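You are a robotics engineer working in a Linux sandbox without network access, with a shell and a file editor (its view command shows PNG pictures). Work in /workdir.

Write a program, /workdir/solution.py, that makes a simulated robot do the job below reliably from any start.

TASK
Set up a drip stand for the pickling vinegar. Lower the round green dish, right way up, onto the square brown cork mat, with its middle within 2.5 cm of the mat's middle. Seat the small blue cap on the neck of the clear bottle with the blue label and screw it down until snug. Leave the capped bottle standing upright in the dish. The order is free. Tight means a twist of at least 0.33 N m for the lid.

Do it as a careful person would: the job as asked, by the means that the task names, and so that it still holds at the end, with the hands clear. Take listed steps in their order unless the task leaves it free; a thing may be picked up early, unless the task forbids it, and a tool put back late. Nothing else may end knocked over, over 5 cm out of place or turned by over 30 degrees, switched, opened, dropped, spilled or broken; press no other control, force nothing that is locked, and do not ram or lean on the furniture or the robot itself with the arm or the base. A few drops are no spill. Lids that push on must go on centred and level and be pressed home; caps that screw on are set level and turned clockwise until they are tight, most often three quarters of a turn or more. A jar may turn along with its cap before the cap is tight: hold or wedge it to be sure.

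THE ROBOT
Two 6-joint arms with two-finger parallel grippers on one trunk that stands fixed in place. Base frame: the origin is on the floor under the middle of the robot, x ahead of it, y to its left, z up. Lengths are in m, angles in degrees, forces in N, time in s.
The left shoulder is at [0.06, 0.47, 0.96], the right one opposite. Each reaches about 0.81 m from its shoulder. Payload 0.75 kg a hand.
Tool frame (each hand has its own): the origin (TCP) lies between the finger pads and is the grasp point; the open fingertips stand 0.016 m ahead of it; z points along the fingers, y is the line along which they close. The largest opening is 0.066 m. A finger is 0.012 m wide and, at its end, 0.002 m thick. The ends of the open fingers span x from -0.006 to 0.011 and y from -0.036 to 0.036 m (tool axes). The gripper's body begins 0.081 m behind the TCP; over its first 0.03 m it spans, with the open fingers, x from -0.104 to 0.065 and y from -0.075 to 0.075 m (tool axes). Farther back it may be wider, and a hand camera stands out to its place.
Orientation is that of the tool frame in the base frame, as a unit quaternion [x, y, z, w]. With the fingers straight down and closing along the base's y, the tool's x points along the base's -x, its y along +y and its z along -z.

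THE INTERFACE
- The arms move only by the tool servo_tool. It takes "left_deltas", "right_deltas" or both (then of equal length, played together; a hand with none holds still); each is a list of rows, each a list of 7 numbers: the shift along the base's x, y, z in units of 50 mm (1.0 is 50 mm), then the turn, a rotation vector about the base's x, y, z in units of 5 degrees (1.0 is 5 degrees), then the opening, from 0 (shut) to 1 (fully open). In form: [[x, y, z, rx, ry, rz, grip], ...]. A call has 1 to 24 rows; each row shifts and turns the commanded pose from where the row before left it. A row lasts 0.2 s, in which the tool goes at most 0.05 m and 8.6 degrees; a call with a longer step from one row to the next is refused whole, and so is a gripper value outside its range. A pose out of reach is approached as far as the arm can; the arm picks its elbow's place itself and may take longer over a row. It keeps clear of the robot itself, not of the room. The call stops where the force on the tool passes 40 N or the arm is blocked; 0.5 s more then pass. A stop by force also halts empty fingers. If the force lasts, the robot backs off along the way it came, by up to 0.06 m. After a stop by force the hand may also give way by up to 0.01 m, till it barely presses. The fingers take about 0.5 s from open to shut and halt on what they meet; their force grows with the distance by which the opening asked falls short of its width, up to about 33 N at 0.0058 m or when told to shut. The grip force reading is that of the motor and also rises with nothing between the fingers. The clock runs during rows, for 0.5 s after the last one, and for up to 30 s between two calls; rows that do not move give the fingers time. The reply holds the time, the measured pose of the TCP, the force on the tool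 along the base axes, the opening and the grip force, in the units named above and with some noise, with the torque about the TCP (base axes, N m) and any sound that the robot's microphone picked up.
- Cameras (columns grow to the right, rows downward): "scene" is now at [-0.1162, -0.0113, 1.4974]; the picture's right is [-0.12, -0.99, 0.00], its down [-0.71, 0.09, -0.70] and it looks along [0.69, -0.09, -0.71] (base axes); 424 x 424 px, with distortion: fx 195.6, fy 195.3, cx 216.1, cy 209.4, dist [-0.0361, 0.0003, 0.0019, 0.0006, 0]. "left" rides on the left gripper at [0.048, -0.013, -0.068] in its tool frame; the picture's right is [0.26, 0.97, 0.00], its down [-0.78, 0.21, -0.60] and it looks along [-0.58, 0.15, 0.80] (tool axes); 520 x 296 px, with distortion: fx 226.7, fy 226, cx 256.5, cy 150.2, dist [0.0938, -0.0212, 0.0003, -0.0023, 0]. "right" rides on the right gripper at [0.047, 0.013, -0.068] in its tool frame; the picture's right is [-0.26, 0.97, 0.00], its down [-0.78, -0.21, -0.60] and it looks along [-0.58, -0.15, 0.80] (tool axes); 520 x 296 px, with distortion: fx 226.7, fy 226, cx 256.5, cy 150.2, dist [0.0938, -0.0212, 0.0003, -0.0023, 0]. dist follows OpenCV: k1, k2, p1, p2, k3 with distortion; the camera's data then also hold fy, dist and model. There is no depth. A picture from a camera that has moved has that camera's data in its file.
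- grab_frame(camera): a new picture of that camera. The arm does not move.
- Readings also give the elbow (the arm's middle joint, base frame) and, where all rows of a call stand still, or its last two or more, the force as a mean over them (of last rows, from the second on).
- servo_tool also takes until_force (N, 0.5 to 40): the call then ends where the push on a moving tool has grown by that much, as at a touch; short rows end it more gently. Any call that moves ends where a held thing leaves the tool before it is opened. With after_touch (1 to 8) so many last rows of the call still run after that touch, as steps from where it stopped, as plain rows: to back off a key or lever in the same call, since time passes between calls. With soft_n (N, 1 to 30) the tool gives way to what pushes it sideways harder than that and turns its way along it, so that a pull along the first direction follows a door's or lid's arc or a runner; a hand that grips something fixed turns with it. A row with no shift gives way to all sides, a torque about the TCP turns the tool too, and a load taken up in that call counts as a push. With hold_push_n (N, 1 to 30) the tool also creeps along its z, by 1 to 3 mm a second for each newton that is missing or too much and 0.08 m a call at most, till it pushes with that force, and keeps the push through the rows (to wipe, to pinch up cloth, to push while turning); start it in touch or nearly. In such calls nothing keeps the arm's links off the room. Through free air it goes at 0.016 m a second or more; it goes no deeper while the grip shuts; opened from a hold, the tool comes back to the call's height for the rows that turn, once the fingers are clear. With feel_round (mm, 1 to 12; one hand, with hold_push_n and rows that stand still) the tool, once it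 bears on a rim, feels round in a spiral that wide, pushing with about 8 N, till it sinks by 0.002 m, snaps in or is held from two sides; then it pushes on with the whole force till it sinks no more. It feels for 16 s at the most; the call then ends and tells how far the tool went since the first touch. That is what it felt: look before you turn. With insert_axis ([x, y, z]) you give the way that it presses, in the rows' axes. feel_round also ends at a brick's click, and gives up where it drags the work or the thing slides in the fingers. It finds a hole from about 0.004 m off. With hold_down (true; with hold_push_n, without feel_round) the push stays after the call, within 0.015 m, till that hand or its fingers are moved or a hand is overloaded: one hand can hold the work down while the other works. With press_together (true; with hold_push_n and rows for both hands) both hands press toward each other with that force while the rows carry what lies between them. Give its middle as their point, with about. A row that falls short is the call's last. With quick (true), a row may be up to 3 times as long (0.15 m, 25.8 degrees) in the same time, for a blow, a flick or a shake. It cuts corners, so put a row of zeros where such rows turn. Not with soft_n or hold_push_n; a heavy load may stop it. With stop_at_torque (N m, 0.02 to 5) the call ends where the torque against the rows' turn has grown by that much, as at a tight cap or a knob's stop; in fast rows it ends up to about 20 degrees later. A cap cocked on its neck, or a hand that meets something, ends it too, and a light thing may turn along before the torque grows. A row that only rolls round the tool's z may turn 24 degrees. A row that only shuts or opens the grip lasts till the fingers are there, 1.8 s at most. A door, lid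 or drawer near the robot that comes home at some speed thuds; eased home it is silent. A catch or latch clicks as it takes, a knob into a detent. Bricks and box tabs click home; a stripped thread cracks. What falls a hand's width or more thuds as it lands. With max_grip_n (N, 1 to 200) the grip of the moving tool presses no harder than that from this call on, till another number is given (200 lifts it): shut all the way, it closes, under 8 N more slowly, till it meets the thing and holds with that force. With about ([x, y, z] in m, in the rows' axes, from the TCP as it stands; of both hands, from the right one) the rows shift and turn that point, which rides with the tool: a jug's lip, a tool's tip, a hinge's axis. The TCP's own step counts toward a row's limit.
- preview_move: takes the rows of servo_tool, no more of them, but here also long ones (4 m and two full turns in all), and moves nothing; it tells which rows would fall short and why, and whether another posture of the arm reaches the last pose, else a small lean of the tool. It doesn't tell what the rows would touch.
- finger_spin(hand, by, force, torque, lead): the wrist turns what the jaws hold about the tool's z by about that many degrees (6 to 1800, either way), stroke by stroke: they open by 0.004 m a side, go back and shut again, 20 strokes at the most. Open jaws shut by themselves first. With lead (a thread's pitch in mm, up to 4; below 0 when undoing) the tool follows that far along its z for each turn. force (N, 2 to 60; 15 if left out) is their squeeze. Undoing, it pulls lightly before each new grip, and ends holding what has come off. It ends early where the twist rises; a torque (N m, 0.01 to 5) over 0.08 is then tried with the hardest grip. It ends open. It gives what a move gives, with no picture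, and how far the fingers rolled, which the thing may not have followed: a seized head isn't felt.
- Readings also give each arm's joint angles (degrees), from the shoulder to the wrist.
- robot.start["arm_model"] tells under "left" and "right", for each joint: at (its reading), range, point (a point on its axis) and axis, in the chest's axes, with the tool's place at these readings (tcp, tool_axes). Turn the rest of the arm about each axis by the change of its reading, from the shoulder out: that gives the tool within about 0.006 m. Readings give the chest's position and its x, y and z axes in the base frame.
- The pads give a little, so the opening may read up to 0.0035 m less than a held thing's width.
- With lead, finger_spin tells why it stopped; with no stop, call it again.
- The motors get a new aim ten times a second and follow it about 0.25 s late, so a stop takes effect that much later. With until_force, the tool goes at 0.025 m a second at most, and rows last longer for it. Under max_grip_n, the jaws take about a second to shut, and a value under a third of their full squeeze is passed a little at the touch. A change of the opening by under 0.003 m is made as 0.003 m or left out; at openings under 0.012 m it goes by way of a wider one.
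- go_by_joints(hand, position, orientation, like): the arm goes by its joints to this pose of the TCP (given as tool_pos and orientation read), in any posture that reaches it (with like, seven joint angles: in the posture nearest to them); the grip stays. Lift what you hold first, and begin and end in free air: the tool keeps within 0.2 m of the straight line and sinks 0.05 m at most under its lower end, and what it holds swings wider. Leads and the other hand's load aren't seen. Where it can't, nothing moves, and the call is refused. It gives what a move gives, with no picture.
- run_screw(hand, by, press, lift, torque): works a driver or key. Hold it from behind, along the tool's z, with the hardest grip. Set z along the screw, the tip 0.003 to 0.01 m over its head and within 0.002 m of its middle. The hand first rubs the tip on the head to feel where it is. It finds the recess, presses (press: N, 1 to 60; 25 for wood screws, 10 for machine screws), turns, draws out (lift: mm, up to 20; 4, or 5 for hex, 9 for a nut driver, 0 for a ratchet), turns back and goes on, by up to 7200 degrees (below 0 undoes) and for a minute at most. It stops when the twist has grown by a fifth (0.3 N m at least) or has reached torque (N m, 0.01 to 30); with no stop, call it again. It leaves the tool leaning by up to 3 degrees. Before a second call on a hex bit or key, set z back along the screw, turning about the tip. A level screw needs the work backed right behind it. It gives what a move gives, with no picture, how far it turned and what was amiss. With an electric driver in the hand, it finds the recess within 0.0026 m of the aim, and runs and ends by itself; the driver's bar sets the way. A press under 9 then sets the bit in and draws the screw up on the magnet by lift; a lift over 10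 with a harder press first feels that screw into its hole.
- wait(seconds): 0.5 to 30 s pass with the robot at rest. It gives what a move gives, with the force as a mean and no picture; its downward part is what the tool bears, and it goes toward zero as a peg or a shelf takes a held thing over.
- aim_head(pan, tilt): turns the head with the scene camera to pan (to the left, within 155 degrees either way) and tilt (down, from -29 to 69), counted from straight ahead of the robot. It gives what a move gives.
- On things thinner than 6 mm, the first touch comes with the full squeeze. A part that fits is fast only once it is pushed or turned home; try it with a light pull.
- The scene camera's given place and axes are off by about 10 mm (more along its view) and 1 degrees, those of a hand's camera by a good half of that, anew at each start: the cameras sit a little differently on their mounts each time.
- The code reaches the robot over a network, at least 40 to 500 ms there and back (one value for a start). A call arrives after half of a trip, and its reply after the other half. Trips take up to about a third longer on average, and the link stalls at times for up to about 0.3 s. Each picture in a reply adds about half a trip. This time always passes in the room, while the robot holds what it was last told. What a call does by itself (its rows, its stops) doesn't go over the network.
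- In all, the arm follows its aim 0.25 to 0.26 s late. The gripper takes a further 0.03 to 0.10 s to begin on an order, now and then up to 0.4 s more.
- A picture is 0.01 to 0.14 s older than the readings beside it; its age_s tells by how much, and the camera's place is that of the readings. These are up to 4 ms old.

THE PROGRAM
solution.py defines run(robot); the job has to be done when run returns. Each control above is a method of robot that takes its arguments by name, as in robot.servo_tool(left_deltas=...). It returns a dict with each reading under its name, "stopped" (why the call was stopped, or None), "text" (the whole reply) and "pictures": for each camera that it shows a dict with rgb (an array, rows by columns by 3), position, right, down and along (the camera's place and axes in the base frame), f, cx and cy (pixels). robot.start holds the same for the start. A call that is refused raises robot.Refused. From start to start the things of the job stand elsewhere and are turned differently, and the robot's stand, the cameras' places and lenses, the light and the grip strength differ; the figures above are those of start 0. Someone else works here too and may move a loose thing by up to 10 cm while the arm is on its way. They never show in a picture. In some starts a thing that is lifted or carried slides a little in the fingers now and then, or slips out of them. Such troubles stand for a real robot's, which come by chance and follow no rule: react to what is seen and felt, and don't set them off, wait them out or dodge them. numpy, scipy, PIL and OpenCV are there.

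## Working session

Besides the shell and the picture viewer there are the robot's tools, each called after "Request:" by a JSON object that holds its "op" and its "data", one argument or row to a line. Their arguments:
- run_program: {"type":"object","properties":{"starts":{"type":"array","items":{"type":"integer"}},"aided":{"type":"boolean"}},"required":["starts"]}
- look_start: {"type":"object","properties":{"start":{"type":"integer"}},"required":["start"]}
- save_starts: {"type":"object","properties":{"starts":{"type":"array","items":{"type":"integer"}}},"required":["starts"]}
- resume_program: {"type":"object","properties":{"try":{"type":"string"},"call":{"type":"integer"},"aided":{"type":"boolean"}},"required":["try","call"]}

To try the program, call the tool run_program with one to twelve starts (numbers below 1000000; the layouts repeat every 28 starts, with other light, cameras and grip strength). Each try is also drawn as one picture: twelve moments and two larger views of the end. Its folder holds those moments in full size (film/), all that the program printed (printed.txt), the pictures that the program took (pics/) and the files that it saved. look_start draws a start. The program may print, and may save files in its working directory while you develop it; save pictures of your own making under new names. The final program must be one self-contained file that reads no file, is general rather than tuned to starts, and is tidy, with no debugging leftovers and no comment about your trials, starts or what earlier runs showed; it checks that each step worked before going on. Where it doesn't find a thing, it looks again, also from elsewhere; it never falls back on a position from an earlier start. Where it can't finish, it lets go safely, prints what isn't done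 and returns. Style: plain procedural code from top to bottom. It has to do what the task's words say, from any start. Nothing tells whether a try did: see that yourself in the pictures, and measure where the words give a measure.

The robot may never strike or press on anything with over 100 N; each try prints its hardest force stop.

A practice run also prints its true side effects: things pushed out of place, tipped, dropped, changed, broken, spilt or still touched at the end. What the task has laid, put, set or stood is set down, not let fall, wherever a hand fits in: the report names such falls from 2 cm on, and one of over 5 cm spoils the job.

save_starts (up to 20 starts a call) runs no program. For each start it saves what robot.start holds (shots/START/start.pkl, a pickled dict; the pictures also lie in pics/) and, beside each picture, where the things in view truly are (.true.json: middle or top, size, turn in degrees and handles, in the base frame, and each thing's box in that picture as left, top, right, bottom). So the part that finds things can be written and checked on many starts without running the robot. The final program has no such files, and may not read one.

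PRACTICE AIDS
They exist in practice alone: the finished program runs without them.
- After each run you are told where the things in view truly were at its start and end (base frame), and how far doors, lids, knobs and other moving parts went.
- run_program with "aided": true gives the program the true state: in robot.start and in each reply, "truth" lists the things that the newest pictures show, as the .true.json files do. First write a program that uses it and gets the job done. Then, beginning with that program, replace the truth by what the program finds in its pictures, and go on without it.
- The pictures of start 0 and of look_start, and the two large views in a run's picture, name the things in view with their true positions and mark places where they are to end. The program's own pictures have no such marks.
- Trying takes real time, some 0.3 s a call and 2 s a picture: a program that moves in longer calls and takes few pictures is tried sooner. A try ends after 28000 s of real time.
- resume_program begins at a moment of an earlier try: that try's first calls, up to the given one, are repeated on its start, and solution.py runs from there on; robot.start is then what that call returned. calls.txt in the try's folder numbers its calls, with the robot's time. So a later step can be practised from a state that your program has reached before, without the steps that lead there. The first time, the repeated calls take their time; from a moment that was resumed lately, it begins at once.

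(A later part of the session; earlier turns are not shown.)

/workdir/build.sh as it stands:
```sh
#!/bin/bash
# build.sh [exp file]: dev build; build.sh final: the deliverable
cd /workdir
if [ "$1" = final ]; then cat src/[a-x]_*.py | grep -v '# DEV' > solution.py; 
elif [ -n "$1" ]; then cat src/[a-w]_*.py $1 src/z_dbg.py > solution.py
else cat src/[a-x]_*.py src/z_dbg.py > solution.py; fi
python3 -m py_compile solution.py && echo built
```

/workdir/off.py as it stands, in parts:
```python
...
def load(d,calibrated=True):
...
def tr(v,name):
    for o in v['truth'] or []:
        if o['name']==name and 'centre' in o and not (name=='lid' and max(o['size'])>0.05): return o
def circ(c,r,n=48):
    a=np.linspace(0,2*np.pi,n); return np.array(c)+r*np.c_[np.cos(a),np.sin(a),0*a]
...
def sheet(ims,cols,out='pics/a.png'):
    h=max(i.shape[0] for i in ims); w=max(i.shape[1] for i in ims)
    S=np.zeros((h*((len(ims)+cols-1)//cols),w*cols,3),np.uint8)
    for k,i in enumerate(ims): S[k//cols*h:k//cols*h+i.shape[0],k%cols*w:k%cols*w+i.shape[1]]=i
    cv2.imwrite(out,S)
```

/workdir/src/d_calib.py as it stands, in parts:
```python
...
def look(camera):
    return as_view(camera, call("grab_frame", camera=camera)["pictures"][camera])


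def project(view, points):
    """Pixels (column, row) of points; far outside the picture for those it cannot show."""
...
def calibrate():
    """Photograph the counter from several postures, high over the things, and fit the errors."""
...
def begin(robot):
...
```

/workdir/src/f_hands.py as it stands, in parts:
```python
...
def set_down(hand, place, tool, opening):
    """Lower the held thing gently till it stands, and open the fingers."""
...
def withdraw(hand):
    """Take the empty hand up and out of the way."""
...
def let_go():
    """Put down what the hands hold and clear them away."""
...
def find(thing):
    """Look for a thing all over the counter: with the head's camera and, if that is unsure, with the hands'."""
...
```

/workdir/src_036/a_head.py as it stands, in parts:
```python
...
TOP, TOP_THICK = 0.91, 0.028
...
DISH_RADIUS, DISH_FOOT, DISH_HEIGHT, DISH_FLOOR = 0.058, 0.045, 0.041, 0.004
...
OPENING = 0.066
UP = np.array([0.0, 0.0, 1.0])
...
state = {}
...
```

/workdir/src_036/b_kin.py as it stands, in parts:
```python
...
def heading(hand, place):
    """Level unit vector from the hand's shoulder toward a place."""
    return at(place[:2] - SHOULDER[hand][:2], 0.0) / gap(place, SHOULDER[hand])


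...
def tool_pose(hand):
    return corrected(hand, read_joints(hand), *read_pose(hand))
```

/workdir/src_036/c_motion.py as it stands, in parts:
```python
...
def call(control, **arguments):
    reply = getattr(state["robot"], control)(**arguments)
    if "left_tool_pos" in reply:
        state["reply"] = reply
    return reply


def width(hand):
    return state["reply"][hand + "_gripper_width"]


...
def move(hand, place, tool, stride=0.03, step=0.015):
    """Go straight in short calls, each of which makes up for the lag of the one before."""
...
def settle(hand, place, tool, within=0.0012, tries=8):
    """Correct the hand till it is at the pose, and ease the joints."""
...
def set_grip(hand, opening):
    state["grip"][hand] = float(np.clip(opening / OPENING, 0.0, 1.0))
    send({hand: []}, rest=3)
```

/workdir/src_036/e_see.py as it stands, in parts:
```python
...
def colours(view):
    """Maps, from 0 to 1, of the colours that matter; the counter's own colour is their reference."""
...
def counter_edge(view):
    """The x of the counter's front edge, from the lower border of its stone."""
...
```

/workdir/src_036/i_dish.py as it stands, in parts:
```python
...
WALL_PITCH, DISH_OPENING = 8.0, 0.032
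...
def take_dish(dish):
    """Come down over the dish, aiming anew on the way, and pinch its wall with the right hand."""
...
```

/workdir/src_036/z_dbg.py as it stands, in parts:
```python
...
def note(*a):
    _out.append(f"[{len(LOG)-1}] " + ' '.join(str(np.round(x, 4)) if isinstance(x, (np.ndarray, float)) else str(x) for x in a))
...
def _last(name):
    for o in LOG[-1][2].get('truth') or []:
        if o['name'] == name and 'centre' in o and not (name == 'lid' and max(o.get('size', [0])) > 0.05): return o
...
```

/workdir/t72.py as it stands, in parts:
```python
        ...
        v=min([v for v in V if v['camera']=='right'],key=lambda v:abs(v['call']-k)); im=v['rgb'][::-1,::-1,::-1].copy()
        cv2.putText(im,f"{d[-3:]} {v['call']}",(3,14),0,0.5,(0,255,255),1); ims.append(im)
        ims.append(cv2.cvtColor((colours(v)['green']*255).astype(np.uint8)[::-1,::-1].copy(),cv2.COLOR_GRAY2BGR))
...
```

View /workdir/pics/a.png

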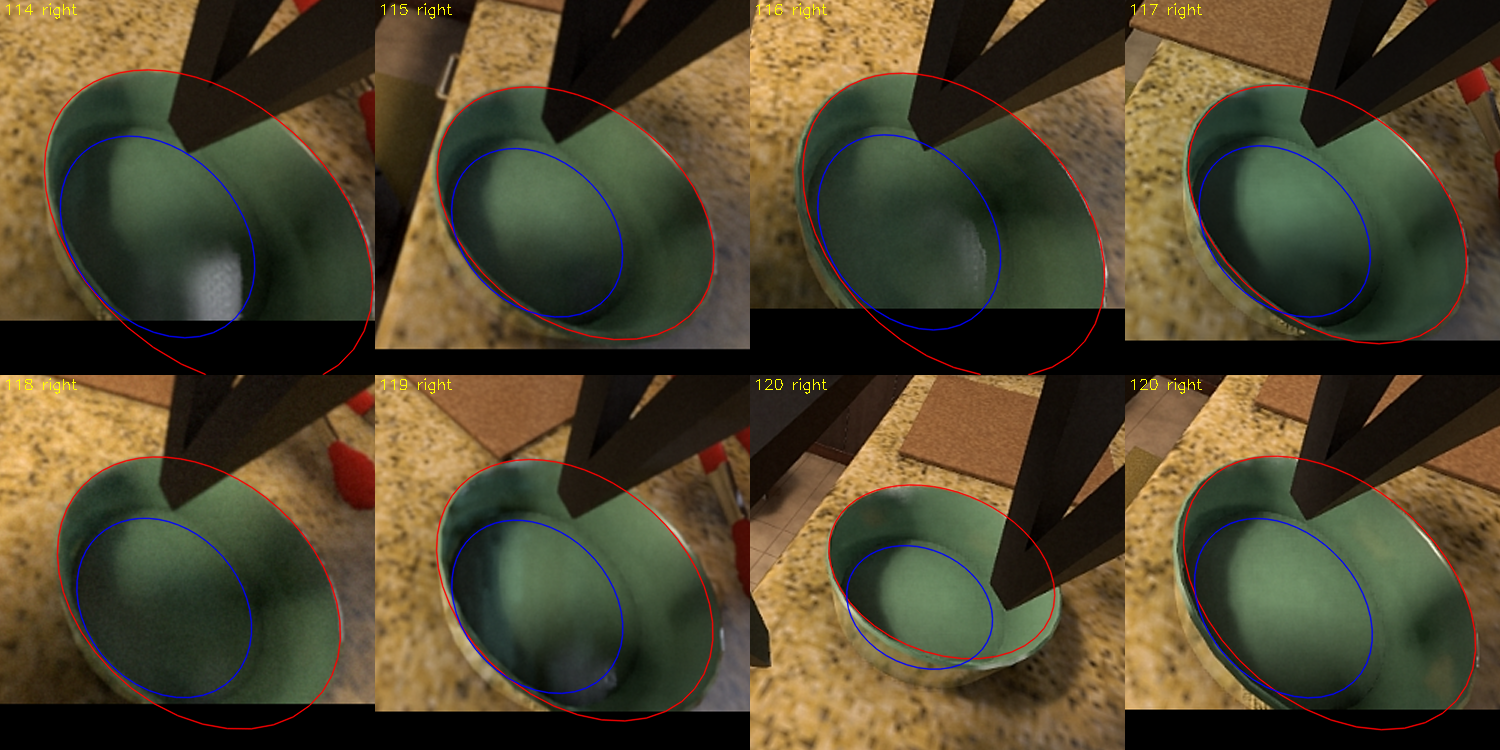

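Request:
{"op": "run_program", "data": {
  "starts": [140,145,147,148],
  "aided": true
}}

```text
start 140: the program ran to its end; ended at 132 s after 93 calls; force stops 0; side effects: none; picture: runs/039_start140/film.png
truly, at the start (base frame, m): nut dish middle [0.483, -0.318, 0.93], turned -47.0 degrees; cork trivet middle [0.432, 0.001, 0.913], turned 5.0 degrees; condiment bottle middle [0.477, 0.176, 1.026], turned -175.0 degrees; nut dish top [0.483, -0.318, 0.914], turned -47.0 degrees; apple ring middle [0.41, -0.58, 0.913], turned -90.0 degrees; popping corn cup middle [0.44, 0.65, 0.94], turned -90.0 degrees; apple ring middle [0.485, -0.58, 0.913], turned -90.0 degrees; lid middle [0.47, 0.27, 0.919], turned -90.0 degrees; apple ring middle [0.56, -0.58, 0.913], turned -90.0 degrees; lid middle [0.675, -0.5, 0.999], turned -90.0 degrees; popper switch middle [0.563, 0.73, 0.954], turned to 0.0 degrees (shut 0.0, open 60.0); screw-top jelly jar middle [0.675, -0.5, 0.956], turned -90.0 degrees; pint canning jar middle [0.645, -0.27, 0.971], turned -90.0 degrees
truly, at the end (base frame, m): nut dish middle [0.431, 0.003, 0.936], turned -11.0 degrees; cork trivet middle [0.432, 0.001, 0.913], turned 5.0 degrees; condiment bottle middle [0.477, 0.176, 1.026], turned -175.0 degrees; nut dish top [0.431, 0.003, 0.92], turned -11.0 degrees; popping corn cup middle [0.44, 0.65, 0.94], turned -90.0 degrees; apple ring middle [0.41, -0.58, 0.913], turned -90.0 degrees; apple ring middle [0.485, -0.58, 0.913], turned -90.0 degrees; lid middle [0.47, 0.27, 0.919], turned -90.0 degrees; apple ring middle [0.56, -0.58, 0.913], turned -90.0 degrees; lid middle [0.675, -0.5, 0.999], turned -90.0 degrees; popper switch middle [0.563, 0.73,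 0.954], turned to 0.0 degrees (shut 0.0, open 60.0)
truly, parts that move: popper switch turns from 0 (shut) to 60 (open) degrees: 0 at the start, 0 to 0 on the way, 0 at the end; jar cabinet right drawer slides from 0 (shut) to 368 (open) mm: 0 at the start, 0 to 0 on the way, 0 at the end; window cabinet right drawer slides from 0 (shut) to 368 (open) mm: 0 at the start, 0 to 0 on the way, 0 at the end; popper hood turns from 0 (shut) to 100 (open) degrees: -0 at the start, -0 to -0 on the way, -0 at the end; window cabinet left drawer slides from 0 (shut) to 368 (open) mm: 0 at the start, 0 to 0 on the way, 0 at the end

start 145: the program ran to its end; ended at 102 s after 91 calls; force stops 0; side effects: none; picture: runs/039_start145/film.png
truly, at the start (base frame, m): nut dish middle [0.368, -0.274, 0.93], turned 82.0 degrees; cork trivet middle [0.329, -0.07, 0.913], turned -90.0 degrees; condiment bottle middle [0.391, 0.142, 1.026], turned -158.0 degrees; nut dish top [0.368, -0.274, 0.914], turned 82.0 degrees; popping corn cup middle [0.34, 0.6, 0.94], turned -90.0 degrees; apple ring middle [0.31, -0.63, 0.913], turned -90.0 degrees; apple ring middle [0.385, -0.63, 0.913], turned -90.0 degrees; lid middle [0.559, -0.55, 0.999], turned -90.0 degrees; apple ring middle [0.46, -0.63, 0.913], turned -90.0 degrees; popper switch middle [0.463, 0.68, 0.954], turned to 0.0 degrees (shut 0.0, open 60.0); pint canning jar middle [0.529, -0.32, 0.971], turned -90.0 degrees; screw-top jelly jar middle [0.559, -0.55, 0.956], turned -90.0 degrees; lid middle [0.37, 0.22, 0.919], turned -90.0 degrees; popper hood middle [0.548, 0.719, 1.169], turned to -0.0 degrees (shut 0.0, open 100.0); hot air popcorn popper middle [0.549, 0.68, 1.02], turned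 -90.0 degrees; syrup pitcher middle [0.679, -0.573, 0.96], turned -90.0 degrees
truly, at the end (base frame, m): nut dish middle [0.321, -0.069, 0.936], turned 111.0 degrees; cork trivet middle [0.329, -0.07, 0.913], turned -90.0 degrees; condiment bottle middle [0.391, 0.142, 1.026], turned -158.0 degrees; nut dish top [0.321, -0.069, 0.92], turned 111.0 degrees; popping corn cup middle [0.34, 0.6, 0.94], turned -90.0 degrees; lid middle [0.559, -0.55, 0.999], turned -90.0 degrees; apple ring middle [0.31, -0.63, 0.913], turned -90.0 degrees; popper hood middle [0.548, 0.719, 1.169], turned to -0.0 degrees (shut 0.0, open 100.0); apple ring middle [0.385, -0.63, 0.913], turned -90.0 degrees; popper switch middle [0.463, 0.68, 0.954], turned to 0.0 degrees (shut 0.0, open 60.0); pint canning jar middle [0.529, -0.32, 0.971], turned -90.0 degrees; apple ring middle [0.46, -0.63, 0.913], turned -90.0 degrees; screw-top jelly jar middle [0.559, -0.55, 0.956], turned -90.0 degrees; lid middle [0.37, 0.22, 0.919], turned -90.0 degrees; hot air popcorn popper middle [0.549, 0.68, 1.02], turned -90.0 degrees
truly, parts that move: popper switch turns from 0 (shut) to 60 (open) degrees: 0 at the start, 0 to 0 on the way, 0 at the end; popper hood turns from 0 (shut) to 100 (open) degrees: -0 at the start, -0 to -0 on the way, -0 at the end; blind slat turns from 0 (shut) to 72 (open) degrees: 0 at the start, 0 to 0 on the way, 0 at the end; blind slat turns from 0 (shut) to 72 (open) degrees: 0 at the start, 0 to 0 on the way, 0 at the end; blind slat turns from 0 (shut) to 72 (open) degrees: 0 at the start, 0 to 0 on the way, 0 at the end; blind slat turns from 0 (shut) to 72 (open) degrees: 0 at the start, 0 to 0 on the way, 0 at the end; blind slat turns from 0 (shut) to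 72 (open) degrees: 0 at the start, 0 to 0 on the way, 0 at the end; window cabinet left drawer slides from 0 (shut) to 368 (open) mm: 0 at the start, 0 to 0 on the way, 0 at the end

start 147: the program ran to its end; ended at 106 s after 91 calls; force stops 0; side effects: none; picture: runs/039_start147/film.png
truly, at the start (base frame, m): nut dish middle [0.45, -0.229, 0.93], turned -17.0 degrees; cork trivet middle [0.385, -0.013, 0.913], turned -123.0 degrees; condiment bottle middle [0.302, 0.172, 1.026], turned 3.0 degrees; nut dish top [0.45, -0.229, 0.914], turned -17.0 degrees; apple ring middle [0.31, -0.53, 0.913], turned -90.0 degrees; apple ring middle [0.385, -0.53, 0.913], turned -90.0 degrees; lid middle [0.37, 0.32, 0.919], turned -90.0 degrees; apple ring middle [0.46, -0.53, 0.913], turned -90.0 degrees; popping corn cup middle [0.34, 0.7, 0.94], turned -90.0 degrees; lid middle [0.63, -0.51, 0.999], turned -90.0 degrees; screw-top jelly jar middle [0.63, -0.51, 0.956], turned -90.0 degrees; popper switch middle [0.463, 0.78, 0.954], turned to 0.0 degrees (shut 0.0, open 60.0); pint canning jar middle [0.6, -0.28, 0.971], turned -90.0 degrees; dehydrator top tray middle [0.597, -0.76, 1.077], slid to 0.0 (shut 0.0, open 0.19); popper hood middle [0.548, 0.819, 1.169], turned to -0.0 degrees (shut 0.0, open 100.0); jar cabinet right drawer middle [0.462, 0.474, 0.755], slid to 0.0 (shut 0.0, open 0.368)
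truly, at the end (base frame, m): nut dish middle [0.39, -0.02, 0.936], turned 1.0 degrees; cork trivet middle [0.384, -0.014, 0.913], turned -123.0 degrees; condiment bottle middle [0.302, 0.172, 1.026], turned 3.0 degrees; nut dish top [0.39, -0.02, 0.92], turned 1.0 degrees; apple ring middle [0.31, -0.53, 0.913], turned -90.0 degrees; lid middle [0.37, 0.32, 0.919], turned -90.0 degrees; apple ring middle [0.385, -0.53, 0.913], turned -90.0 degrees; popping corn cup middle [0.34, 0.7, 0.94], turned -90.0 degrees; apple ring middle [0.46, -0.53, 0.913], turned -90.0 degrees; lid middle [0.63, -0.51, 0.999], turned -90.0 degrees; popper hood middle [0.548, 0.819, 1.169], turned to -0.0 degrees (shut 0.0, open 100.0); popper switch middle [0.463, 0.78, 0.954], turned to 0.0 degrees (shut 0.0, open 60.0); screw-top jelly jar middle [0.63, -0.51, 0.956], turned -90.0 degrees; dehydrator top tray middle [0.597, -0.76, 1.077], slid to 0.0 (shut 0.0, open 0.19); pint canning jar middle [0.6, -0.28, 0.971], turned -90.0 degrees
truly, parts that move: popper switch turns from 0 (shut) to 60 (open) degrees: 0 at the start, 0 to 0 on the way, 0 at the end; dehydrator top tray slides from 0 (shut) to 190 (open) mm: 0 at the start, 0 to 0 on the way, 0 at the end; popper hood turns from 0 (shut) to 100 (open) degrees: -0 at the start, -0 to -0 on the way, -0 at the end; jar cabinet right drawer slides from 0 (shut) to 368 (open) mm: 0 at the start, 0 to 0 on the way, 0 at the end; window cabinet right drawer slides from 0 (shut) to 368 (open) mm: 0 at the start, 0 to 0 on the way, 0 at the end; dehydrator middle tray slides from 0 (shut) to 190 (open) mm: 0 at the start, 0 to 0 on the way, 0 at the end; blind slat turns from 0 (shut) to 72 (open) degrees: 0 at the start, 0 to 0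 on the way, 0 at the end; blind slat turns from 0 (shut) to 72 (open) degrees: 0 at the start, 0 to 0 on the way, 0 at the end

start 148: the program ran to its end; ended at 99 s after 91 calls; force stops 0; side effects: none; picture: runs/039_start148/film.png
truly, at the start (base frame, m): nut dish middle [0.439, -0.198, 0.93], turned -24.0 degrees; cork trivet middle [0.436, 0.082, 0.913], turned -88.0 degrees; condiment bottle middle [0.524, 0.271, 1.026], turned 60.0 degrees; nut dish top [0.439, -0.198, 0.914], turned -24.0 degrees; apple ring middle [0.36, -0.53, 0.913], turned -90.0 degrees; apple ring middle [0.435, -0.53, 0.913], turned -90.0 degrees; lid middle [0.42, 0.32, 0.919], turned -90.0 degrees; apple ring middle [0.51, -0.53, 0.913], turned -90.0 degrees; popping corn cup middle [0.39, 0.7, 0.94], turned -90.0 degrees; lid middle [0.68, -0.405, 0.999], turned -90.0 degrees; popper switch middle [0.513, 0.78, 0.954], turned to 0.0 degrees (shut 0.0, open 60.0); screw-top jelly jar middle [0.68, -0.405, 0.956], turned -90.0 degrees
truly, at the end (base frame, m): nut dish middle [0.436, 0.086, 0.936], turned 1.0 degrees; cork trivet middle [0.436, 0.081, 0.913], turned -88.0 degrees; condiment bottle middle [0.524, 0.271, 1.026], turned 60.0 degrees; nut dish top [0.436, 0.086, 0.92], turned 1.0 degrees; apple ring middle [0.36, -0.53, 0.913], turned -90.0 degrees; lid middle [0.42, 0.32, 0.919], turned -90.0 degrees; apple ring middle [0.435, -0.53, 0.913], turned -90.0 degrees; popping corn cup middle [0.39, 0.7, 0.94], turned -90.0 degrees; apple ring middle [0.51, -0.53, 0.913], turned -90.0 degrees
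truly, parts that move: popper switch turns from 0 (shut) to 60 (open) degrees: 0 at the start, 0 to 0 on the way, 0 at the end; jar cabinet right drawer slides from 0 (shut) to 368 (open) mm: 0 at the start, 0 to 0 on the way, 0 at the end; window cabinet right drawer slides from 0 (shut) to 368 (open) mm: 0 at the start, 0 to 0 on the way, 0 at the end; dehydrator top tray slides from 0 (shut) to 190 (open) mm: 0 at the start, 0 to 0 on the way, 0 at the end; dehydrator middle tray slides from 0 (shut) to 190 (open) mm: 0 at the start, 0 to 0 on the way, 0 at the end; window cabinet left drawer slides from 0 (shut) to 368 (open) mm: 0 at the start, 0 to 0 on the way, 0 at the end
```

```bash
cd /workdir; grep POS runs/039_start148/notes.txt | cut -c1-120; cat > t74.py <<'EOF'
from off import *
ims=[]
for d,ks in (('runs/039_start148',sys.argv[1:]),):
    L,V=load(d)
    for k in map(int,ks):
        v=min([v for v in V if v['camera']=='right'],key=lambda v:abs(v['call']-k)); im=v['rgb'][:,:,::-1].copy()
        o=tr(v,'nut dish')
        if o:
            p=np.array(o['centre'])-UP*.0205
            px=project(v,circ(p+UP*DISH_HEIGHT,DISH_RADIUS+.002,96))
            for q in px:
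                if abs(q).max()<2000: cv2.circle(im,tuple(map(int,q)),1,(0,0,255),-1)
        im=im[::-1,::-1].copy(); cv2.putText(im,f"{d[-3:]} {v['call']}",(3,14),0,0.5,(0,255,255),1); ims.append(im)
sheet(ims,3)
EOF
python3 t74.py 38 42 44 48 54 64
```

```text
[39] POS [ 0.3884 -0.2336  0.9813] 0.032 ([0.439, -0.198, 0.93], 0)
[41] POS [ 0.3886 -0.2329  0.9794] 0.032 ([0.439, -0.198, 0.93], 0)
[43] POS [ 0.3917 -0.2305  0.9623] 0.032 ([0.439, -0.198, 0.93], 0)
[45] POS [ 0.3938 -0.2279  0.9425] 0.032 ([0.439, -0.198, 0.93], 0)
[47] POS [ 0.3939 -0.2271  0.9424] 0.032 ([0.439, -0.198, 0.93], 0)
[49] POS [ 0.3944 -0.2273  0.9425] 0.0024 ([0.435, -0.196, 0.93], 0)
[52] POS [ 0.3935 -0.2281  0.957 ] 0.0024 ([0.433, -0.197, 0.942], 4)
[54] POS [ 0.3934 -0.2277  0.9678] 0.0024 ([0.433, -0.195, 0.954], 2)
[56] POS [ 0.3957 -0.1952  0.9715] 0.0024 ([0.435, -0.161, 0.959], 0)
[58] POS [ 0.3983 -0.1612  0.9665] 0.0024 ([0.436, -0.126, 0.955], 0)
[60] POS [ 0.398  -0.1293  0.965 ] 0.0024 ([0.435, -0.091, 0.954], 1)
[62] POS [ 0.4006 -0.0914  0.9666] 0.0024 ([0.436, -0.052, 0.957], 3)
[64] POS [ 0.4013 -0.061   0.9655] 0.0024 ([0.435, -0.02, 0.958], 4)
[66] POS [ 0.4058 -0.0274  0.9667] 0.0024 ([0.438, 0.016, 0.959], 5)
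[68] POS [0.4062 0.006  0.967 ] 0.0024 ([0.436, 0.051, 0.961], 6)
[70] POS [0.4065 0.0399 0.9665] 0.0024 ([0.436, 0.086, 0.963], 8)
[72] POS [0.4057 0.0412 0.968 ] 0.0024 ([0.434, 0.087, 0.964], 8)
[74] POS [0.4056 0.039  0.9501] 0.0024 ([0.434, 0.085, 0.945], 7)
[76] POS [0.4068 0.0394 0.9472] 0.0024 ([0.435, 0.085, 0.943], 7)
[78] POS [0.4063 0.039  0.9474] 0.0024 ([0.435, 0.085, 0.943], 8)
[80] POS [0.4064 0.0384 0.9505] 0.0324 ([0.436, 0.086, 0.936], 0)
[82] POS [0.4018 0.0303 0.9787] 0.0324 ([0.436, 0.086, 0.936], 0)
[84] POS [0.3965 0.0231 0.9911] 0.0324 ([0.436, 0.086, 0.936], 0)
```

View /workdir/pics/a.png

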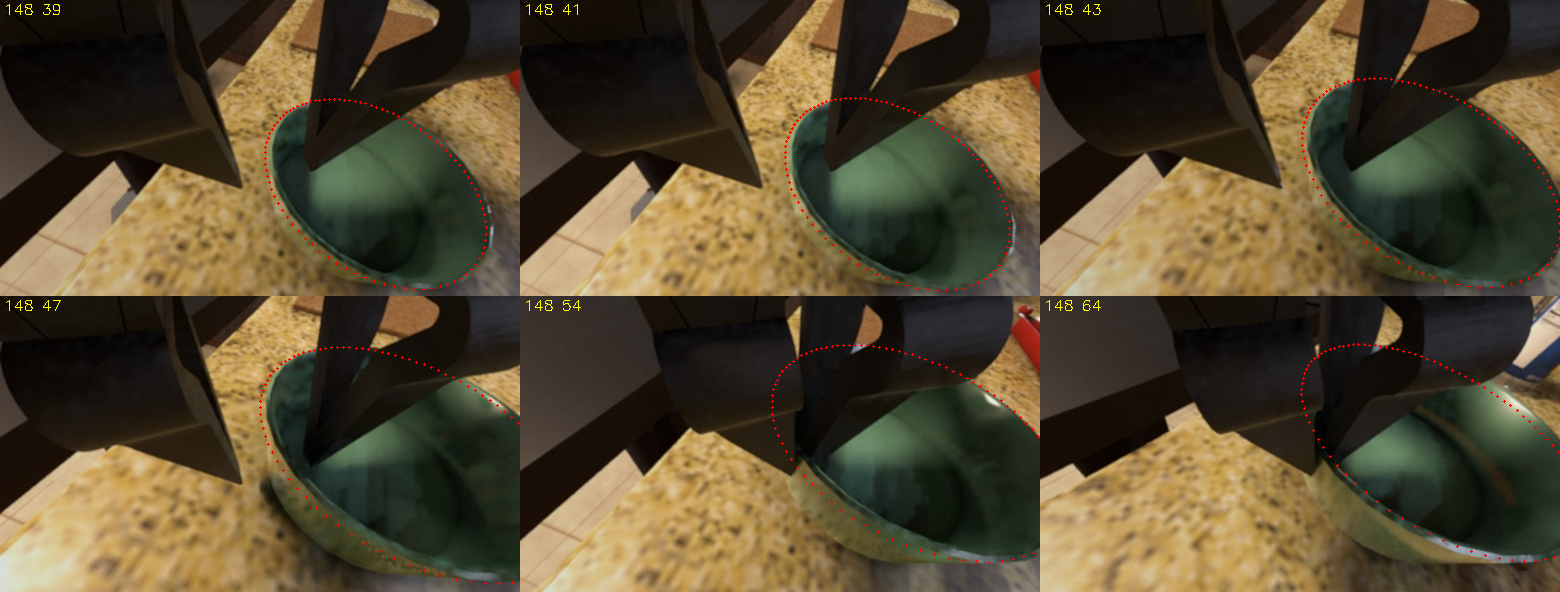

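```bash
cd /workdir; cat > exp9.py <<'EOF'
def run(robot):
    begin(robot); calibrate()
    state["edge"] = counter_edge(look("scene"))
    home = find('dish'); find('mat')
    for h in (0.02, 0.012, 0.0235):
        try:
            dish = find("dish"); take_dish(dish)
            start, tool = tool_pose('right'); note('HELD', state['held']['right']['foot'])
            move('right', start + UP * h, tool); settle('right', start + UP * h, tool, 0.001, 3)
            state['held']['right']['least'] = -1; state['drop'] = 1
            call('servo_tool', right_deltas=[[0] * 6 + [0.012 / OPENING]] * 2); set_grip('right', 0.0)
            move('right', start + UP * 0.038, tool)
            for dy in (0.03, 0.0, 0.03, 0.0):
                move('right', start + [0, dy, 0.038], tool, 0.045)
            set_down('right', start, tool, DISH_OPENING); note('FREE')
            move("right", start - tool[:, 2] * 0.045 - heading("right", start) * 0.005, tool); withdraw('right')
        except Setback as t:
            print(t); note('FREE'); let_go()
_send0 = send
def send(rows, *a, **k):
    try: return _send0(rows, *a, **k)
    finally:
        if 'dish' in state['seen'] and 'right' in rows and tool_pose('right')[0][2] < 1.0:
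            look('right'); o = _last('nut dish')
            note('POS', tool_pose('right')[0], width('right'), state['reply']['right_ft_force'], o and (o['centre'], o['tilt'], o['foot_top_z']))
EOF
./build.sh exp9.py; python3 - <<'EOF'
import pickle
L=pickle.load(open('runs/039_start148/log.pkl','rb'))
for k in (0,47,70): print([o for o in L[k][2]['truth'] if o['name']=='nut dish'])
EOF
```

```text
built
[{'name': 'nut dish', 'centre': [0.439, -0.198, 0.93], 'size': [0.12, 0.114, 0.041], 'yaw': -24.0, 'tilt': 0, 'foot_top_z': [0.91, 0.951]}, {'name': 'nut dish', 'top': [0.439, -0.198, 0.914], 'size': [0.076, 0.076], 'yaw': -24.0}]
[{'name': 'nut dish', 'centre': [0.439, -0.198, 0.93], 'size': [0.12, 0.114, 0.041], 'yaw': -24.0, 'tilt': 0, 'foot_top_z': [0.91, 0.951]}, {'name': 'nut dish', 'top': [0.439, -0.198, 0.914], 'size': [0.076, 0.076], 'yaw': -24.0}]
[{'name': 'nut dish', 'centre': [0.436, 0.086, 0.963], 'size': [0.12, 0.114, 0.041], 'yaw': 1.0, 'tilt': 8, 'foot_top_z': [0.932, 0.993]}, {'name': 'nut dish', 'top': [0.437, 0.088, 0.946], 'size': [0.076, 0.076], 'yaw': 1.0}]
```

Request:
{"op": "run_program", "data": {
  "starts": [1,2,3,4,6,8],
  "aided": true
}}

```text
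start 1: the program ran to its end; ended at 195 s after 220 calls; force stops 2, the hardest at 40 N; side effects: none; picture: runs/040_start1/film.png
truly, at the start (base frame, m): nut dish middle [0.382, -0.25, 0.93], turned -105.0 degrees; cork trivet middle [0.365, -0.006, 0.913], turned -78.0 degrees; condiment bottle middle [0.488, 0.182, 1.026], turned 120.0 degrees; nut dish top [0.382, -0.25, 0.914], turned -105.0 degrees; apple ring middle [0.31, -0.58, 0.913], turned -90.0 degrees; apple ring middle [0.385, -0.58, 0.913], turned -90.0 degrees; popping corn cup middle [0.34, 0.65, 0.94], turned -90.0 degrees; apple ring middle [0.46, -0.58, 0.913], turned -90.0 degrees; lid middle [0.37, 0.27, 0.919], turned -90.0 degrees; lid middle [0.63, -0.465, 0.999], turned -90.0 degrees; screw-top jelly jar middle [0.63, -0.465, 0.956], turned -90.0 degrees; hot air popcorn popper middle [0.549, 0.73, 1.02], turned -90.0 degrees; pint canning jar middle [0.6, -0.235, 0.971], turned -90.0 degrees; jar cabinet right drawer middle [0.462, 0.424, 0.755], slid to 0.0 (shut 0.0, open 0.368); window cabinet right drawer middle [0.463, -0.534, 0.756], slid to 0.0 (shut 0.0, open 0.368)
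truly, at the end (base frame, m): nut dish middle [0.398, -0.198, 0.93], turned -88.0 degrees; cork trivet middle [0.365, -0.006, 0.913], turned -78.0 degrees; condiment bottle middle [0.488, 0.182, 1.026], turned 120.0 degrees; nut dish top [0.398, -0.198, 0.914], turned -88.0 degrees; popping corn cup middle [0.34, 0.65, 0.94], turned -90.0 degrees; apple ring middle [0.31, -0.58, 0.913], turned -90.0 degrees; apple ring middle [0.385, -0.58, 0.913], turned -90.0 degrees; lid middle [0.37, 0.27, 0.919], turned -90.0 degrees; apple ring middle [0.46, -0.58, 0.913], turned -90.0 degrees; popper hood middle [0.548, 0.769, 1.169], turned to -0.0 degrees (shut 0.0, open 100.0); lid middle [0.63, -0.465, 0.999], turned -90.0 degrees; hot air popcorn popper middle [0.549, 0.73, 1.02], turned -90.0 degrees; screw-top jelly jar middle [0.63, -0.465, 0.956], turned -90.0 degrees
truly, parts that move: jar cabinet right drawer slides from 0 (shut) to 368 (open) mm: 0 at the start, 0 to 0 on the way, 0 at the end; window cabinet right drawer slides from 0 (shut) to 368 (open) mm: 0 at the start, 0 to 0 on the way, 0 at the end; popper switch turns from 0 (shut) to 60 (open) degrees: 0 at the start, 0 to 0 on the way, 0 at the end; popper hood turns from 0 (shut) to 100 (open) degrees: -0 at the start, -0 to -0 on the way, -0 at the end; blind slat turns from 0 (shut) to 72 (open) degrees: 0 at the start, 0 to 0 on the way, 0 at the end; blind slat turns from 0 (shut) to 72 (open) degrees: 0 at the start, 0 to 0 on the way, 0 at the end; blind slat turns from 0 (shut) to 72 (open) degrees: 0 at the start, 0 to 0 on the way, 0 at the end; blind slat turns from 0 (shut) to 72 (open) degrees: 0 at the start, 0 to 0 on the way, 0 at the end

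start 2: the program ran to its end; ended at 192 s after 213 calls; force stops 0; side effects: none; picture: runs/040_start2/film.png
truly, at the start (base frame, m): nut dish middle [0.525, -0.243, 0.93], turned -109.0 degrees; cork trivet middle [0.435, 0.045, 0.913], turned -158.0 degrees; condiment bottle middle [0.534, 0.215, 1.026], turned 89.0 degrees; nut dish top [0.525, -0.243, 0.914], turned -109.0 degrees; apple ring middle [0.36, -0.58, 0.913], turned -90.0 degrees; apple ring middle [0.435, -0.58, 0.913], turned -90.0 degrees; popping corn cup middle [0.39, 0.65, 0.94], turned -90.0 degrees; lid middle [0.42, 0.27, 0.919], turned -90.0 degrees; apple ring middle [0.51, -0.58, 0.913], turned -90.0 degrees; popper switch middle [0.513, 0.73, 0.954], turned to 0.0 degrees (shut 0.0, open 60.0); popper hood middle [0.598, 0.769, 1.169], turned to -0.0 degrees (shut 0.0, open 100.0); hot air popcorn popper middle [0.599, 0.73, 1.02], turned -90.0 degrees
truly, at the end (base frame, m): nut dish middle [0.528, -0.232, 0.93], turned -98.0 degrees; cork trivet middle [0.435, 0.045, 0.913], turned -158.0 degrees; condiment bottle middle [0.534, 0.215, 1.026], turned 89.0 degrees; nut dish top [0.528, -0.232, 0.914], turned -98.0 degrees; apple ring middle [0.36, -0.58, 0.913], turned -90.0 degrees; popping corn cup middle [0.39, 0.65, 0.94], turned -90.0 degrees; apple ring middle [0.435, -0.58, 0.913], turned -90.0 degrees; lid middle [0.42, 0.27, 0.919], turned -90.0 degrees; apple ring middle [0.51, -0.58, 0.913], turned -90.0 degrees; popper switch middle [0.513, 0.73, 0.954], turned to 0.0 degrees (shut 0.0, open 60.0); popper hood middle [0.598, 0.769, 1.169], turned to -0.0 degrees (shut 0.0, open 100.0)
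truly, parts that move: popper switch turns from 0 (shut) to 60 (open) degrees: 0 at the start, 0 to 0 on the way, 0 at the end; popper hood turns from 0 (shut) to 100 (open) degrees: -0 at the start, -0 to -0 on the way, -0 at the end; jar cabinet right drawer slides from 0 (shut) to 368 (open) mm: 0 at the start, 0 to 0 on the way, 0 at the end; window cabinet right drawer slides from 0 (shut) to 368 (open) mm: 0 at the start, 0 to 0 on the way, 0 at the end; blind slat turns from 0 (shut) to 72 (open) degrees: 0 at the start, 0 to 0 on the way, 0 at the end; blind slat turns from 0 (shut) to 72 (open) degrees: 0 at the start, 0 to 0 on the way, 0 at the end; window cabinet left drawer slides from 0 (shut) to 368 (open) mm: 0 at the start, 0 to 0 on the way, 0 at the end; blind slat turns from 0 (shut) to 72 (open) degrees: 0 at the start, 0 to 0 on the way, 0 at the end

start 3: the program ran to its end; ended at 203 s after 210 calls; force stops 1, the hardest at 42 N; side effects: none; picture: runs/040_start3/film.png
truly, at the start (base frame, m): nut dish middle [0.373, -0.295, 0.93], turned -74.0 degrees; cork trivet middle [0.403, 0.007, 0.913], turned -87.0 degrees; condiment bottle middle [0.441, 0.186, 1.026], turned -110.0 degrees; nut dish top [0.373, -0.295, 0.914], turned -74.0 degrees; apple ring middle [0.36, -0.53, 0.913], turned -90.0 degrees; apple ring middle [0.435, -0.53, 0.913], turned -90.0 degrees; lid middle [0.42, 0.32, 0.919], turned -90.0 degrees; apple ring middle [0.51, -0.53, 0.913], turned -90.0 degrees; popping corn cup middle [0.39, 0.7, 0.94], turned -90.0 degrees; lid middle [0.637, -0.45, 0.999], turned -90.0 degrees; screw-top jelly jar middle [0.637, -0.45, 0.956], turned -90.0 degrees; popper switch middle [0.513, 0.78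, 0.954], turned to 0.0 degrees (shut 0.0, open 60.0); pint canning jar middle [0.607, -0.22, 0.971], turned -90.0 degrees
truly, at the end (base frame, m): nut dish middle [0.361, -0.279, 0.93], turned -59.0 degrees; cork trivet middle [0.403, 0.007, 0.913], turned -87.0 degrees; condiment bottle middle [0.441, 0.186, 1.026], turned -110.0 degrees; nut dish top [0.361, -0.279, 0.914], turned -59.0 degrees; apple ring middle [0.36, -0.53, 0.913], turned -90.0 degrees; lid middle [0.42, 0.32, 0.919], turned -90.0 degrees; apple ring middle [0.435, -0.53, 0.913], turned -90.0 degrees; popping corn cup middle [0.39, 0.7, 0.94], turned -90.0 degrees; apple ring middle [0.51, -0.53, 0.913], turned -90.0 degrees; lid middle [0.637, -0.45, 0.999], turned -90.0 degrees; screw-top jelly jar middle [0.637, -0.45, 0.956], turned -90.0 degrees
truly, parts that move: popper switch turns from 0 (shut) to 60 (open) degrees: 0 at the start, 0 to 0 on the way, 0 at the end; window cabinet right drawer slides from 0 (shut) to 368 (open) mm: 0 at the start, 0 to 0 on the way, 0 at the end; jar cabinet right drawer slides from 0 (shut) to 368 (open) mm: 0 at the start, 0 to 0 on the way, 0 at the end; dehydrator top tray slides from 0 (shut) to 190 (open) mm: 0 at the start, 0 to 0 on the way, 0 at the end; window cabinet left drawer slides from 0 (shut) to 368 (open) mm: 0 at the start, 0 to 0 on the way, 0 at the end

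start 4: the program ran to its end; ended at 189 s after 210 calls; force stops 3, the hardest at 40 N; side effects: none; picture: runs/040_start4/film.png
truly, at the start (base frame, m): nut dish middle [0.358, -0.371, 0.93], turned -114.0 degrees; cork trivet middle [0.438, -0.051, 0.913], turned -84.0 degrees; condiment bottle middle [0.374, 0.13, 1.026], turned 22.0 degrees; nut dish top [0.358, -0.371, 0.914], turned -114.0 degrees; popping corn cup middle [0.34, 0.6, 0.94], turned -90.0 degrees; apple ring middle [0.31, -0.63, 0.913], turned -90.0 degrees; apple ring middle [0.385, -0.63, 0.913], turned -90.0 degrees; apple ring middle [0.46, -0.63, 0.913], turned -90.0 degrees; lid middle [0.37, 0.22, 0.919], turned -90.0 degrees; hot air popcorn popper middle [0.549, 0.68, 1.02], turned -90.0 degrees; lid middle [0.666, -0.55, 0.999], turned -90.0 degrees; pint canning jar middle [0.636, -0.32, 0.971], turned -90.0 degrees; screw-top jelly jar middle [0.666, -0.55, 0.956], turned -90.0 degrees; jar cabinet right drawer middle [0.462, 0.374, 0.755], slid to 0.0 (shut 0.0, open 0.368); window cabinet right drawer middle [0.463, -0.584, 0.756], slid to 0.0 (shut 0.0, open 0.368)
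truly, at the end (base frame, m): nut dish middle [0.379, -0.357, 0.93], turned -107.0 degrees; cork trivet middle [0.438, -0.051, 0.913], turned -84.0 degrees; condiment bottle middle [0.374, 0.13, 1.026], turned 22.0 degrees; nut dish top [0.379, -0.357, 0.914], turned -107.0 degrees; popping corn cup middle [0.34, 0.6, 0.94], turned -90.0 degrees; apple ring middle [0.31, -0.63, 0.913], turned -90.0 degrees; popper hood middle [0.548, 0.719, 1.169], turned to -0.0 degrees (shut 0.0, open 100.0); apple ring middle [0.385, -0.63, 0.913], turned -90.0 degrees; apple ring middle [0.46, -0.63, 0.913], turned -90.0 degrees; lid middle [0.37, 0.22, 0.919], turned -90.0 degrees; hot air popcorn popper middle [0.549, 0.68, 1.02], turned -90.0 degrees; lid middle [0.666, -0.55, 0.999], turned -90.0 degrees
truly, parts that move: jar cabinet right drawer slides from 0 (shut) to 368 (open) mm: 0 at the start, 0 to 0 on the way, 0 at the end; window cabinet right drawer slides from 0 (shut) to 368 (open) mm: 0 at the start, 0 to 0 on the way, 0 at the end; popper switch turns from 0 (shut) to 60 (open) degrees: 0 at the start, 0 to 0 on the way, 0 at the end; popper hood turns from 0 (shut) to 100 (open) degrees: -0 at the start, -0 to -0 on the way, -0 at the end; blind slat turns from 0 (shut) to 72 (open) degrees: 0 at the start, 0 to 0 on the way, 0 at the end; blind slat turns from 0 (shut) to 72 (open) degrees: 0 at the start, 0 to 0 on the way, 0 at the end; blind slat turns from 0 (shut) to 72 (open) degrees: 0 at the start, 0 to 0 on the way, 0 at the end; blind slat turns from 0 (shut) to 72 (open) degrees: 0 at the start, 0 to 0 on the way, 0 at the end

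start 6: the program ran to its end; ended at 262 s after 224 calls; force stops 2, the hardest at 40 N; side effects: none; picture: runs/040_start6/film.png
truly, at the start (base frame, m): nut dish middle [0.447, -0.317, 0.93], turned 39.0 degrees; cork trivet middle [0.406, -0.061, 0.913], turned 82.0 degrees; condiment bottle middle [0.372, 0.109, 1.026], turned 14.0 degrees; nut dish top [0.447, -0.317, 0.914], turned 39.0 degrees; popping corn cup middle [0.39, 0.6, 0.94], turned -90.0 degrees; apple ring middle [0.36, -0.63, 0.913], turned -90.0 degrees; apple ring middle [0.435, -0.63, 0.913], turned -90.0 degrees; apple ring middle [0.51, -0.63, 0.913], turned -90.0 degrees; popper switch middle [0.513, 0.68, 0.954], turned to 0.0 degrees (shut 0.0, open 60.0); lid middle [0.42, 0.22, 0.919], turned -90.0 degrees; lid middle [0.641, -0.55, 0.999], turned -90.0 degrees; popper hood middle [0.598, 0.719, 1.169], turned to -0.0 degrees (shut 0.0, open 100.0); pint canning jar middle [0.611, -0.32, 0.971], turned -90.0 degrees; hot air popcorn popper middle [0.599, 0.68, 1.02], turned -90.0 degrees; screw-top jelly jar middle [0.641, -0.55, 0.956], turned -90.0 degrees
truly, at the end (base frame, m): nut dish middle [0.482, -0.302, 0.93], turned 40.0 degrees; cork trivet middle [0.406, -0.061, 0.913], turned 82.0 degrees; condiment bottle middle [0.372, 0.109, 1.026], turned 14.0 degrees; nut dish top [0.482, -0.302, 0.914], turned 40.0 degrees; popping corn cup middle [0.39, 0.6, 0.94], turned -90.0 degrees; apple ring middle [0.36, -0.63, 0.913], turned -90.0 degrees; apple ring middle [0.435, -0.63, 0.913], turned -90.0 degrees; popper switch middle [0.513, 0.68, 0.954], turned to 0.0 degrees (shut 0.0, open 60.0); popper hood middle [0.598, 0.719, 1.169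], turned to -0.0 degrees (shut 0.0, open 100.0); lid middle [0.42, 0.22, 0.919], turned -90.0 degrees; apple ring middle [0.51, -0.63, 0.913], turned -90.0 degrees; lid middle [0.641, -0.55, 0.999], turned -90.0 degrees; hot air popcorn popper middle [0.599, 0.68, 1.02], turned -90.0 degrees; pint canning jar middle [0.611, -0.32, 0.971], turned -90.0 degrees; screw-top jelly jar middle [0.641, -0.55, 0.956], turned -90.0 degrees
truly, parts that move: popper switch turns from 0 (shut) to 60 (open) degrees: 0 at the start, 0 to 0 on the way, 0 at the end; popper hood turns from 0 (shut) to 100 (open) degrees: -0 at the start, -0 to -0 on the way, -0 at the end; jar cabinet right drawer slides from 0 (shut) to 368 (open) mm: 0 at the start, 0 to 0 on the way, 0 at the end; window cabinet left drawer slides from 0 (shut) to 368 (open) mm: 0 at the start, 0 to 0 on the way, 0 at the end; window cabinet right drawer slides from 0 (shut) to 368 (open) mm: 0 at the start, 0 to 0 on the way, 0 at the end

start 8: the program ran to its end; ended at 222 s after 229 calls; force stops 0; side effects: none; picture: runs/040_start8/film.png
truly, at the start (base frame, m): nut dish middle [0.439, -0.198, 0.93], turned -24.0 degrees; cork trivet middle [0.436, 0.082, 0.913], turned -88.0 degrees; condiment bottle middle [0.524, 0.271, 1.026], turned 60.0 degrees; nut dish top [0.439, -0.198, 0.914], turned -24.0 degrees; apple ring middle [0.36, -0.53, 0.913], turned -90.0 degrees; apple ring middle [0.435, -0.53, 0.913], turned -90.0 degrees; lid middle [0.42, 0.32, 0.919], turned -90.0 degrees; apple ring middle [0.51, -0.53, 0.913], turned -90.0 degrees; popping corn cup middle [0.39, 0.7, 0.94], turned -90.0 degrees; lid middle [0.68, -0.405, 0.999], turned -90.0 degrees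; popper switch middle [0.513, 0.78, 0.954], turned to 0.0 degrees (shut 0.0, open 60.0); screw-top jelly jar middle [0.68, -0.405, 0.956], turned -90.0 degrees
truly, at the end (base frame, m): nut dish middle [0.445, -0.186, 0.93], turned -17.0 degrees; cork trivet middle [0.436, 0.082, 0.913], turned -88.0 degrees; condiment bottle middle [0.524, 0.271, 1.026], turned 60.0 degrees; nut dish top [0.445, -0.186, 0.914], turned -17.0 degrees; apple ring middle [0.36, -0.53, 0.913], turned -90.0 degrees; lid middle [0.42, 0.32, 0.919], turned -90.0 degrees; apple ring middle [0.435, -0.53, 0.913], turned -90.0 degrees; popping corn cup middle [0.39, 0.7, 0.94], turned -90.0 degrees; apple ring middle [0.51, -0.53, 0.913], turned -90.0 degrees; lid middle [0.68, -0.405, 0.999], turned -90.0 degrees
truly, parts that move: popper switch turns from 0 (shut) to 60 (open) degrees: 0 at the start, 0 to 0 on the way, 0 at the end; jar cabinet right drawer slides from 0 (shut) to 368 (open) mm: 0 at the start, 0 to 0 on the way, 0 at the end; window cabinet right drawer slides from 0 (shut) to 368 (open) mm: 0 at the start, 0 to 0 on the way, 0 at the end; dehydrator top tray slides from 0 (shut) to 190 (open) mm: 0 at the start, 0 to 0 on the way, 0 at the end; dehydrator middle tray slides from 0 (shut) to 190 (open) mm: 0 at the start, 0 to 0 on the way, 0 at the end; window cabinet left drawer slides from 0 (shut) to 368 (open) mm: 0 at the start, 0 to 0 on the way, 0 at the end
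```

```bash
cd /workdir; cat > t75.py <<'EOF'
from off import *
import re
# collect: free views (approach) and held views with truth
free,held=[],[]
for d in sorted(glob.glob('runs/039_*')+glob.glob('runs/040_*')):
    L,V=load(d); state['balance']
    grip=None; n=0
    for v in V:
        if v['camera']!='right' or v['call']<27: continue
        o=tr(v,'nut dish'); state['reply']=v['reply']
        if not o: continue
        colours(v); p,T=tool_pose('right'); w=width('right'); v.pop('grain',None)
        rec=dict(v={k:v[k] for k in ('camera','place','axes','focal','centre','dist','call','rgb')},o=o,p=p,T=T,run=d[5:],F=v['reply']['right_ft_force'],w=w)
        rec['v']['colours']={'green':v['colours']['green']}
        if w<0.012:
            if grip is None: grip=[]; held.append(grip)
            grip.append(rec)
        else:
            grip=None
            if o['tilt']==0 and p[2]<1.03: free.append(rec)
pickle.dump((free,held),open('/tmp/dishdata.pkl','wb')); print(len(free),[len(g) for g in held])
for g in held[4:7]:
    print(g[0]['run'])
    for r in g: print('  ',r['v']['call'],'rise %.1f'%((r['p'][2]-g[0]['p'][2])*1e3),'foot %.0f'%((r['o']['foot_top_z'][0]-TOP)*1e3),'tilt',r['o']['tilt'],r['w'],r['F'][2])
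EOF
python3 t75.py
```

```text
209 [16, 14, 14, 15, 17, 17, 17, 15, 17, 15, 16, 16, 16, 16, 16, 14, 17, 17, 17, 17, 19, 17]
040_start1
   49 rise 0.0 foot 0 tilt 0 0.0043 2.2
   51 rise 11.9 foot 4 tilt 4 0.004 -13.4
   53 rise 19.4 foot 14 tilt 2 0.004 -11.8
   55 rise 19.7 foot 14 tilt 2 0.004 -4.2
   58 rise 20.5 foot 0 tilt 0 0.0037 -0.5
   60 rise 37.3 foot 8 tilt 4 0.0035 -12.5
   62 rise 40.5 foot 11 tilt 4 0.0035 -8.1
   64 rise 37.3 foot 7 tilt 4 0.0035 1.5
   66 rise 38.5 foot 9 tilt 4 0.0035 -6.7
   68 rise 37.1 foot 6 tilt 5 0.0035 -2.1
   70 rise 28.4 foot -2 tilt 4 0.0035 1.0
   72 rise 21.6 foot 0 tilt 1 0.0035 4.4
   74 rise 19.9 foot 0 tilt 0 0.0035 19.4
   76 rise 18.8 foot 0 tilt 0 0.0035 24.2
   78 rise 16.4 foot 0 tilt 0 0.0032 36.4
   80 rise 15.5 foot 0 tilt 0 0.003 1.4
   82 rise 15.6 foot 0 tilt 0 0.003 0.9
040_start1
   114 rise 0.0 foot 0 tilt 0 0.0025 -0.2
   116 rise 4.8 foot -1 tilt 3 0.0025 -12.0
   118 rise 11.9 foot 6 tilt 2 0.0025 -9.9
   120 rise 12.2 foot 7 tilt 2 0.0025 -3.0
   123 rise 13.0 foot 0 tilt 0 0.0025 -1.3
   125 rise 35.3 foot 17 tilt 2 0.0025 -12.5
   127 rise 42.7 foot -1 tilt 2 0.0065 -4.5
   129 rise 43.1 foot 0 tilt 0 0.0 -1.2
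   131 rise 36.2 foot 0 tilt 0 0.0 1.0
   133 rise 37.4 foot 0 tilt 0 0.0 -7.0
   135 rise 38.3 foot 0 tilt 0 0.0 2.1
   137 rise 28.9 foot 0 tilt 0 0.0 5.1
   139 rise 22.0 foot 0 tilt 0 0.0 7.0
   141 rise 11.8 foot 0 tilt 0 0.0 7.1
   143 rise 2.0 foot 0 tilt 0 0.0 8.6
   145 rise -0.4 foot 0 tilt 0 0.0 5.7
   147 rise -1.1 foot 0 tilt 0 0.0 3.4
040_start1
   177 rise 0.0 foot 0 tilt 0 0.0025 0.8
   179 rise 15.5 foot 8 tilt 3 0.0025 -13.5
   181 rise 24.2 foot 18 tilt 3 0.0025 -11.3
   183 rise 24.6 foot 18 tilt 3 0.0025 -4.9
   186 rise 25.4 foot 0 tilt 0 0.0025 -1.5
   188 rise 37.7 foot -4 tilt 7 0.0025 -11.4
   190 rise 40.8 foot -4 tilt 9 0.0022 -6.8
   192 rise 37.7 foot -3 tilt 7 0.0025 0.8
   194 rise 39.2 foot -4 tilt 8 0.0022 -6.2
   196 rise 37.6 foot -3 tilt 7 0.0025 1.9
   198 rise 28.1 foot -1 tilt 1 0.0025 0.0
   200 rise 25.1 foot 0 tilt 0 0.0025 17.1
   202 rise 24.8 foot 0 tilt 0 0.0025 23.5
   204 rise 21.3 foot 0 tilt 0 0.0027 28.7
   206 rise 17.9 foot 0 tilt 0 0.0025 28.1
   208 rise 16.5 foot 0 tilt 0 0.0025 -1.2
   210 rise 16.6 foot 0 tilt 0 0.0025 -3.1
```

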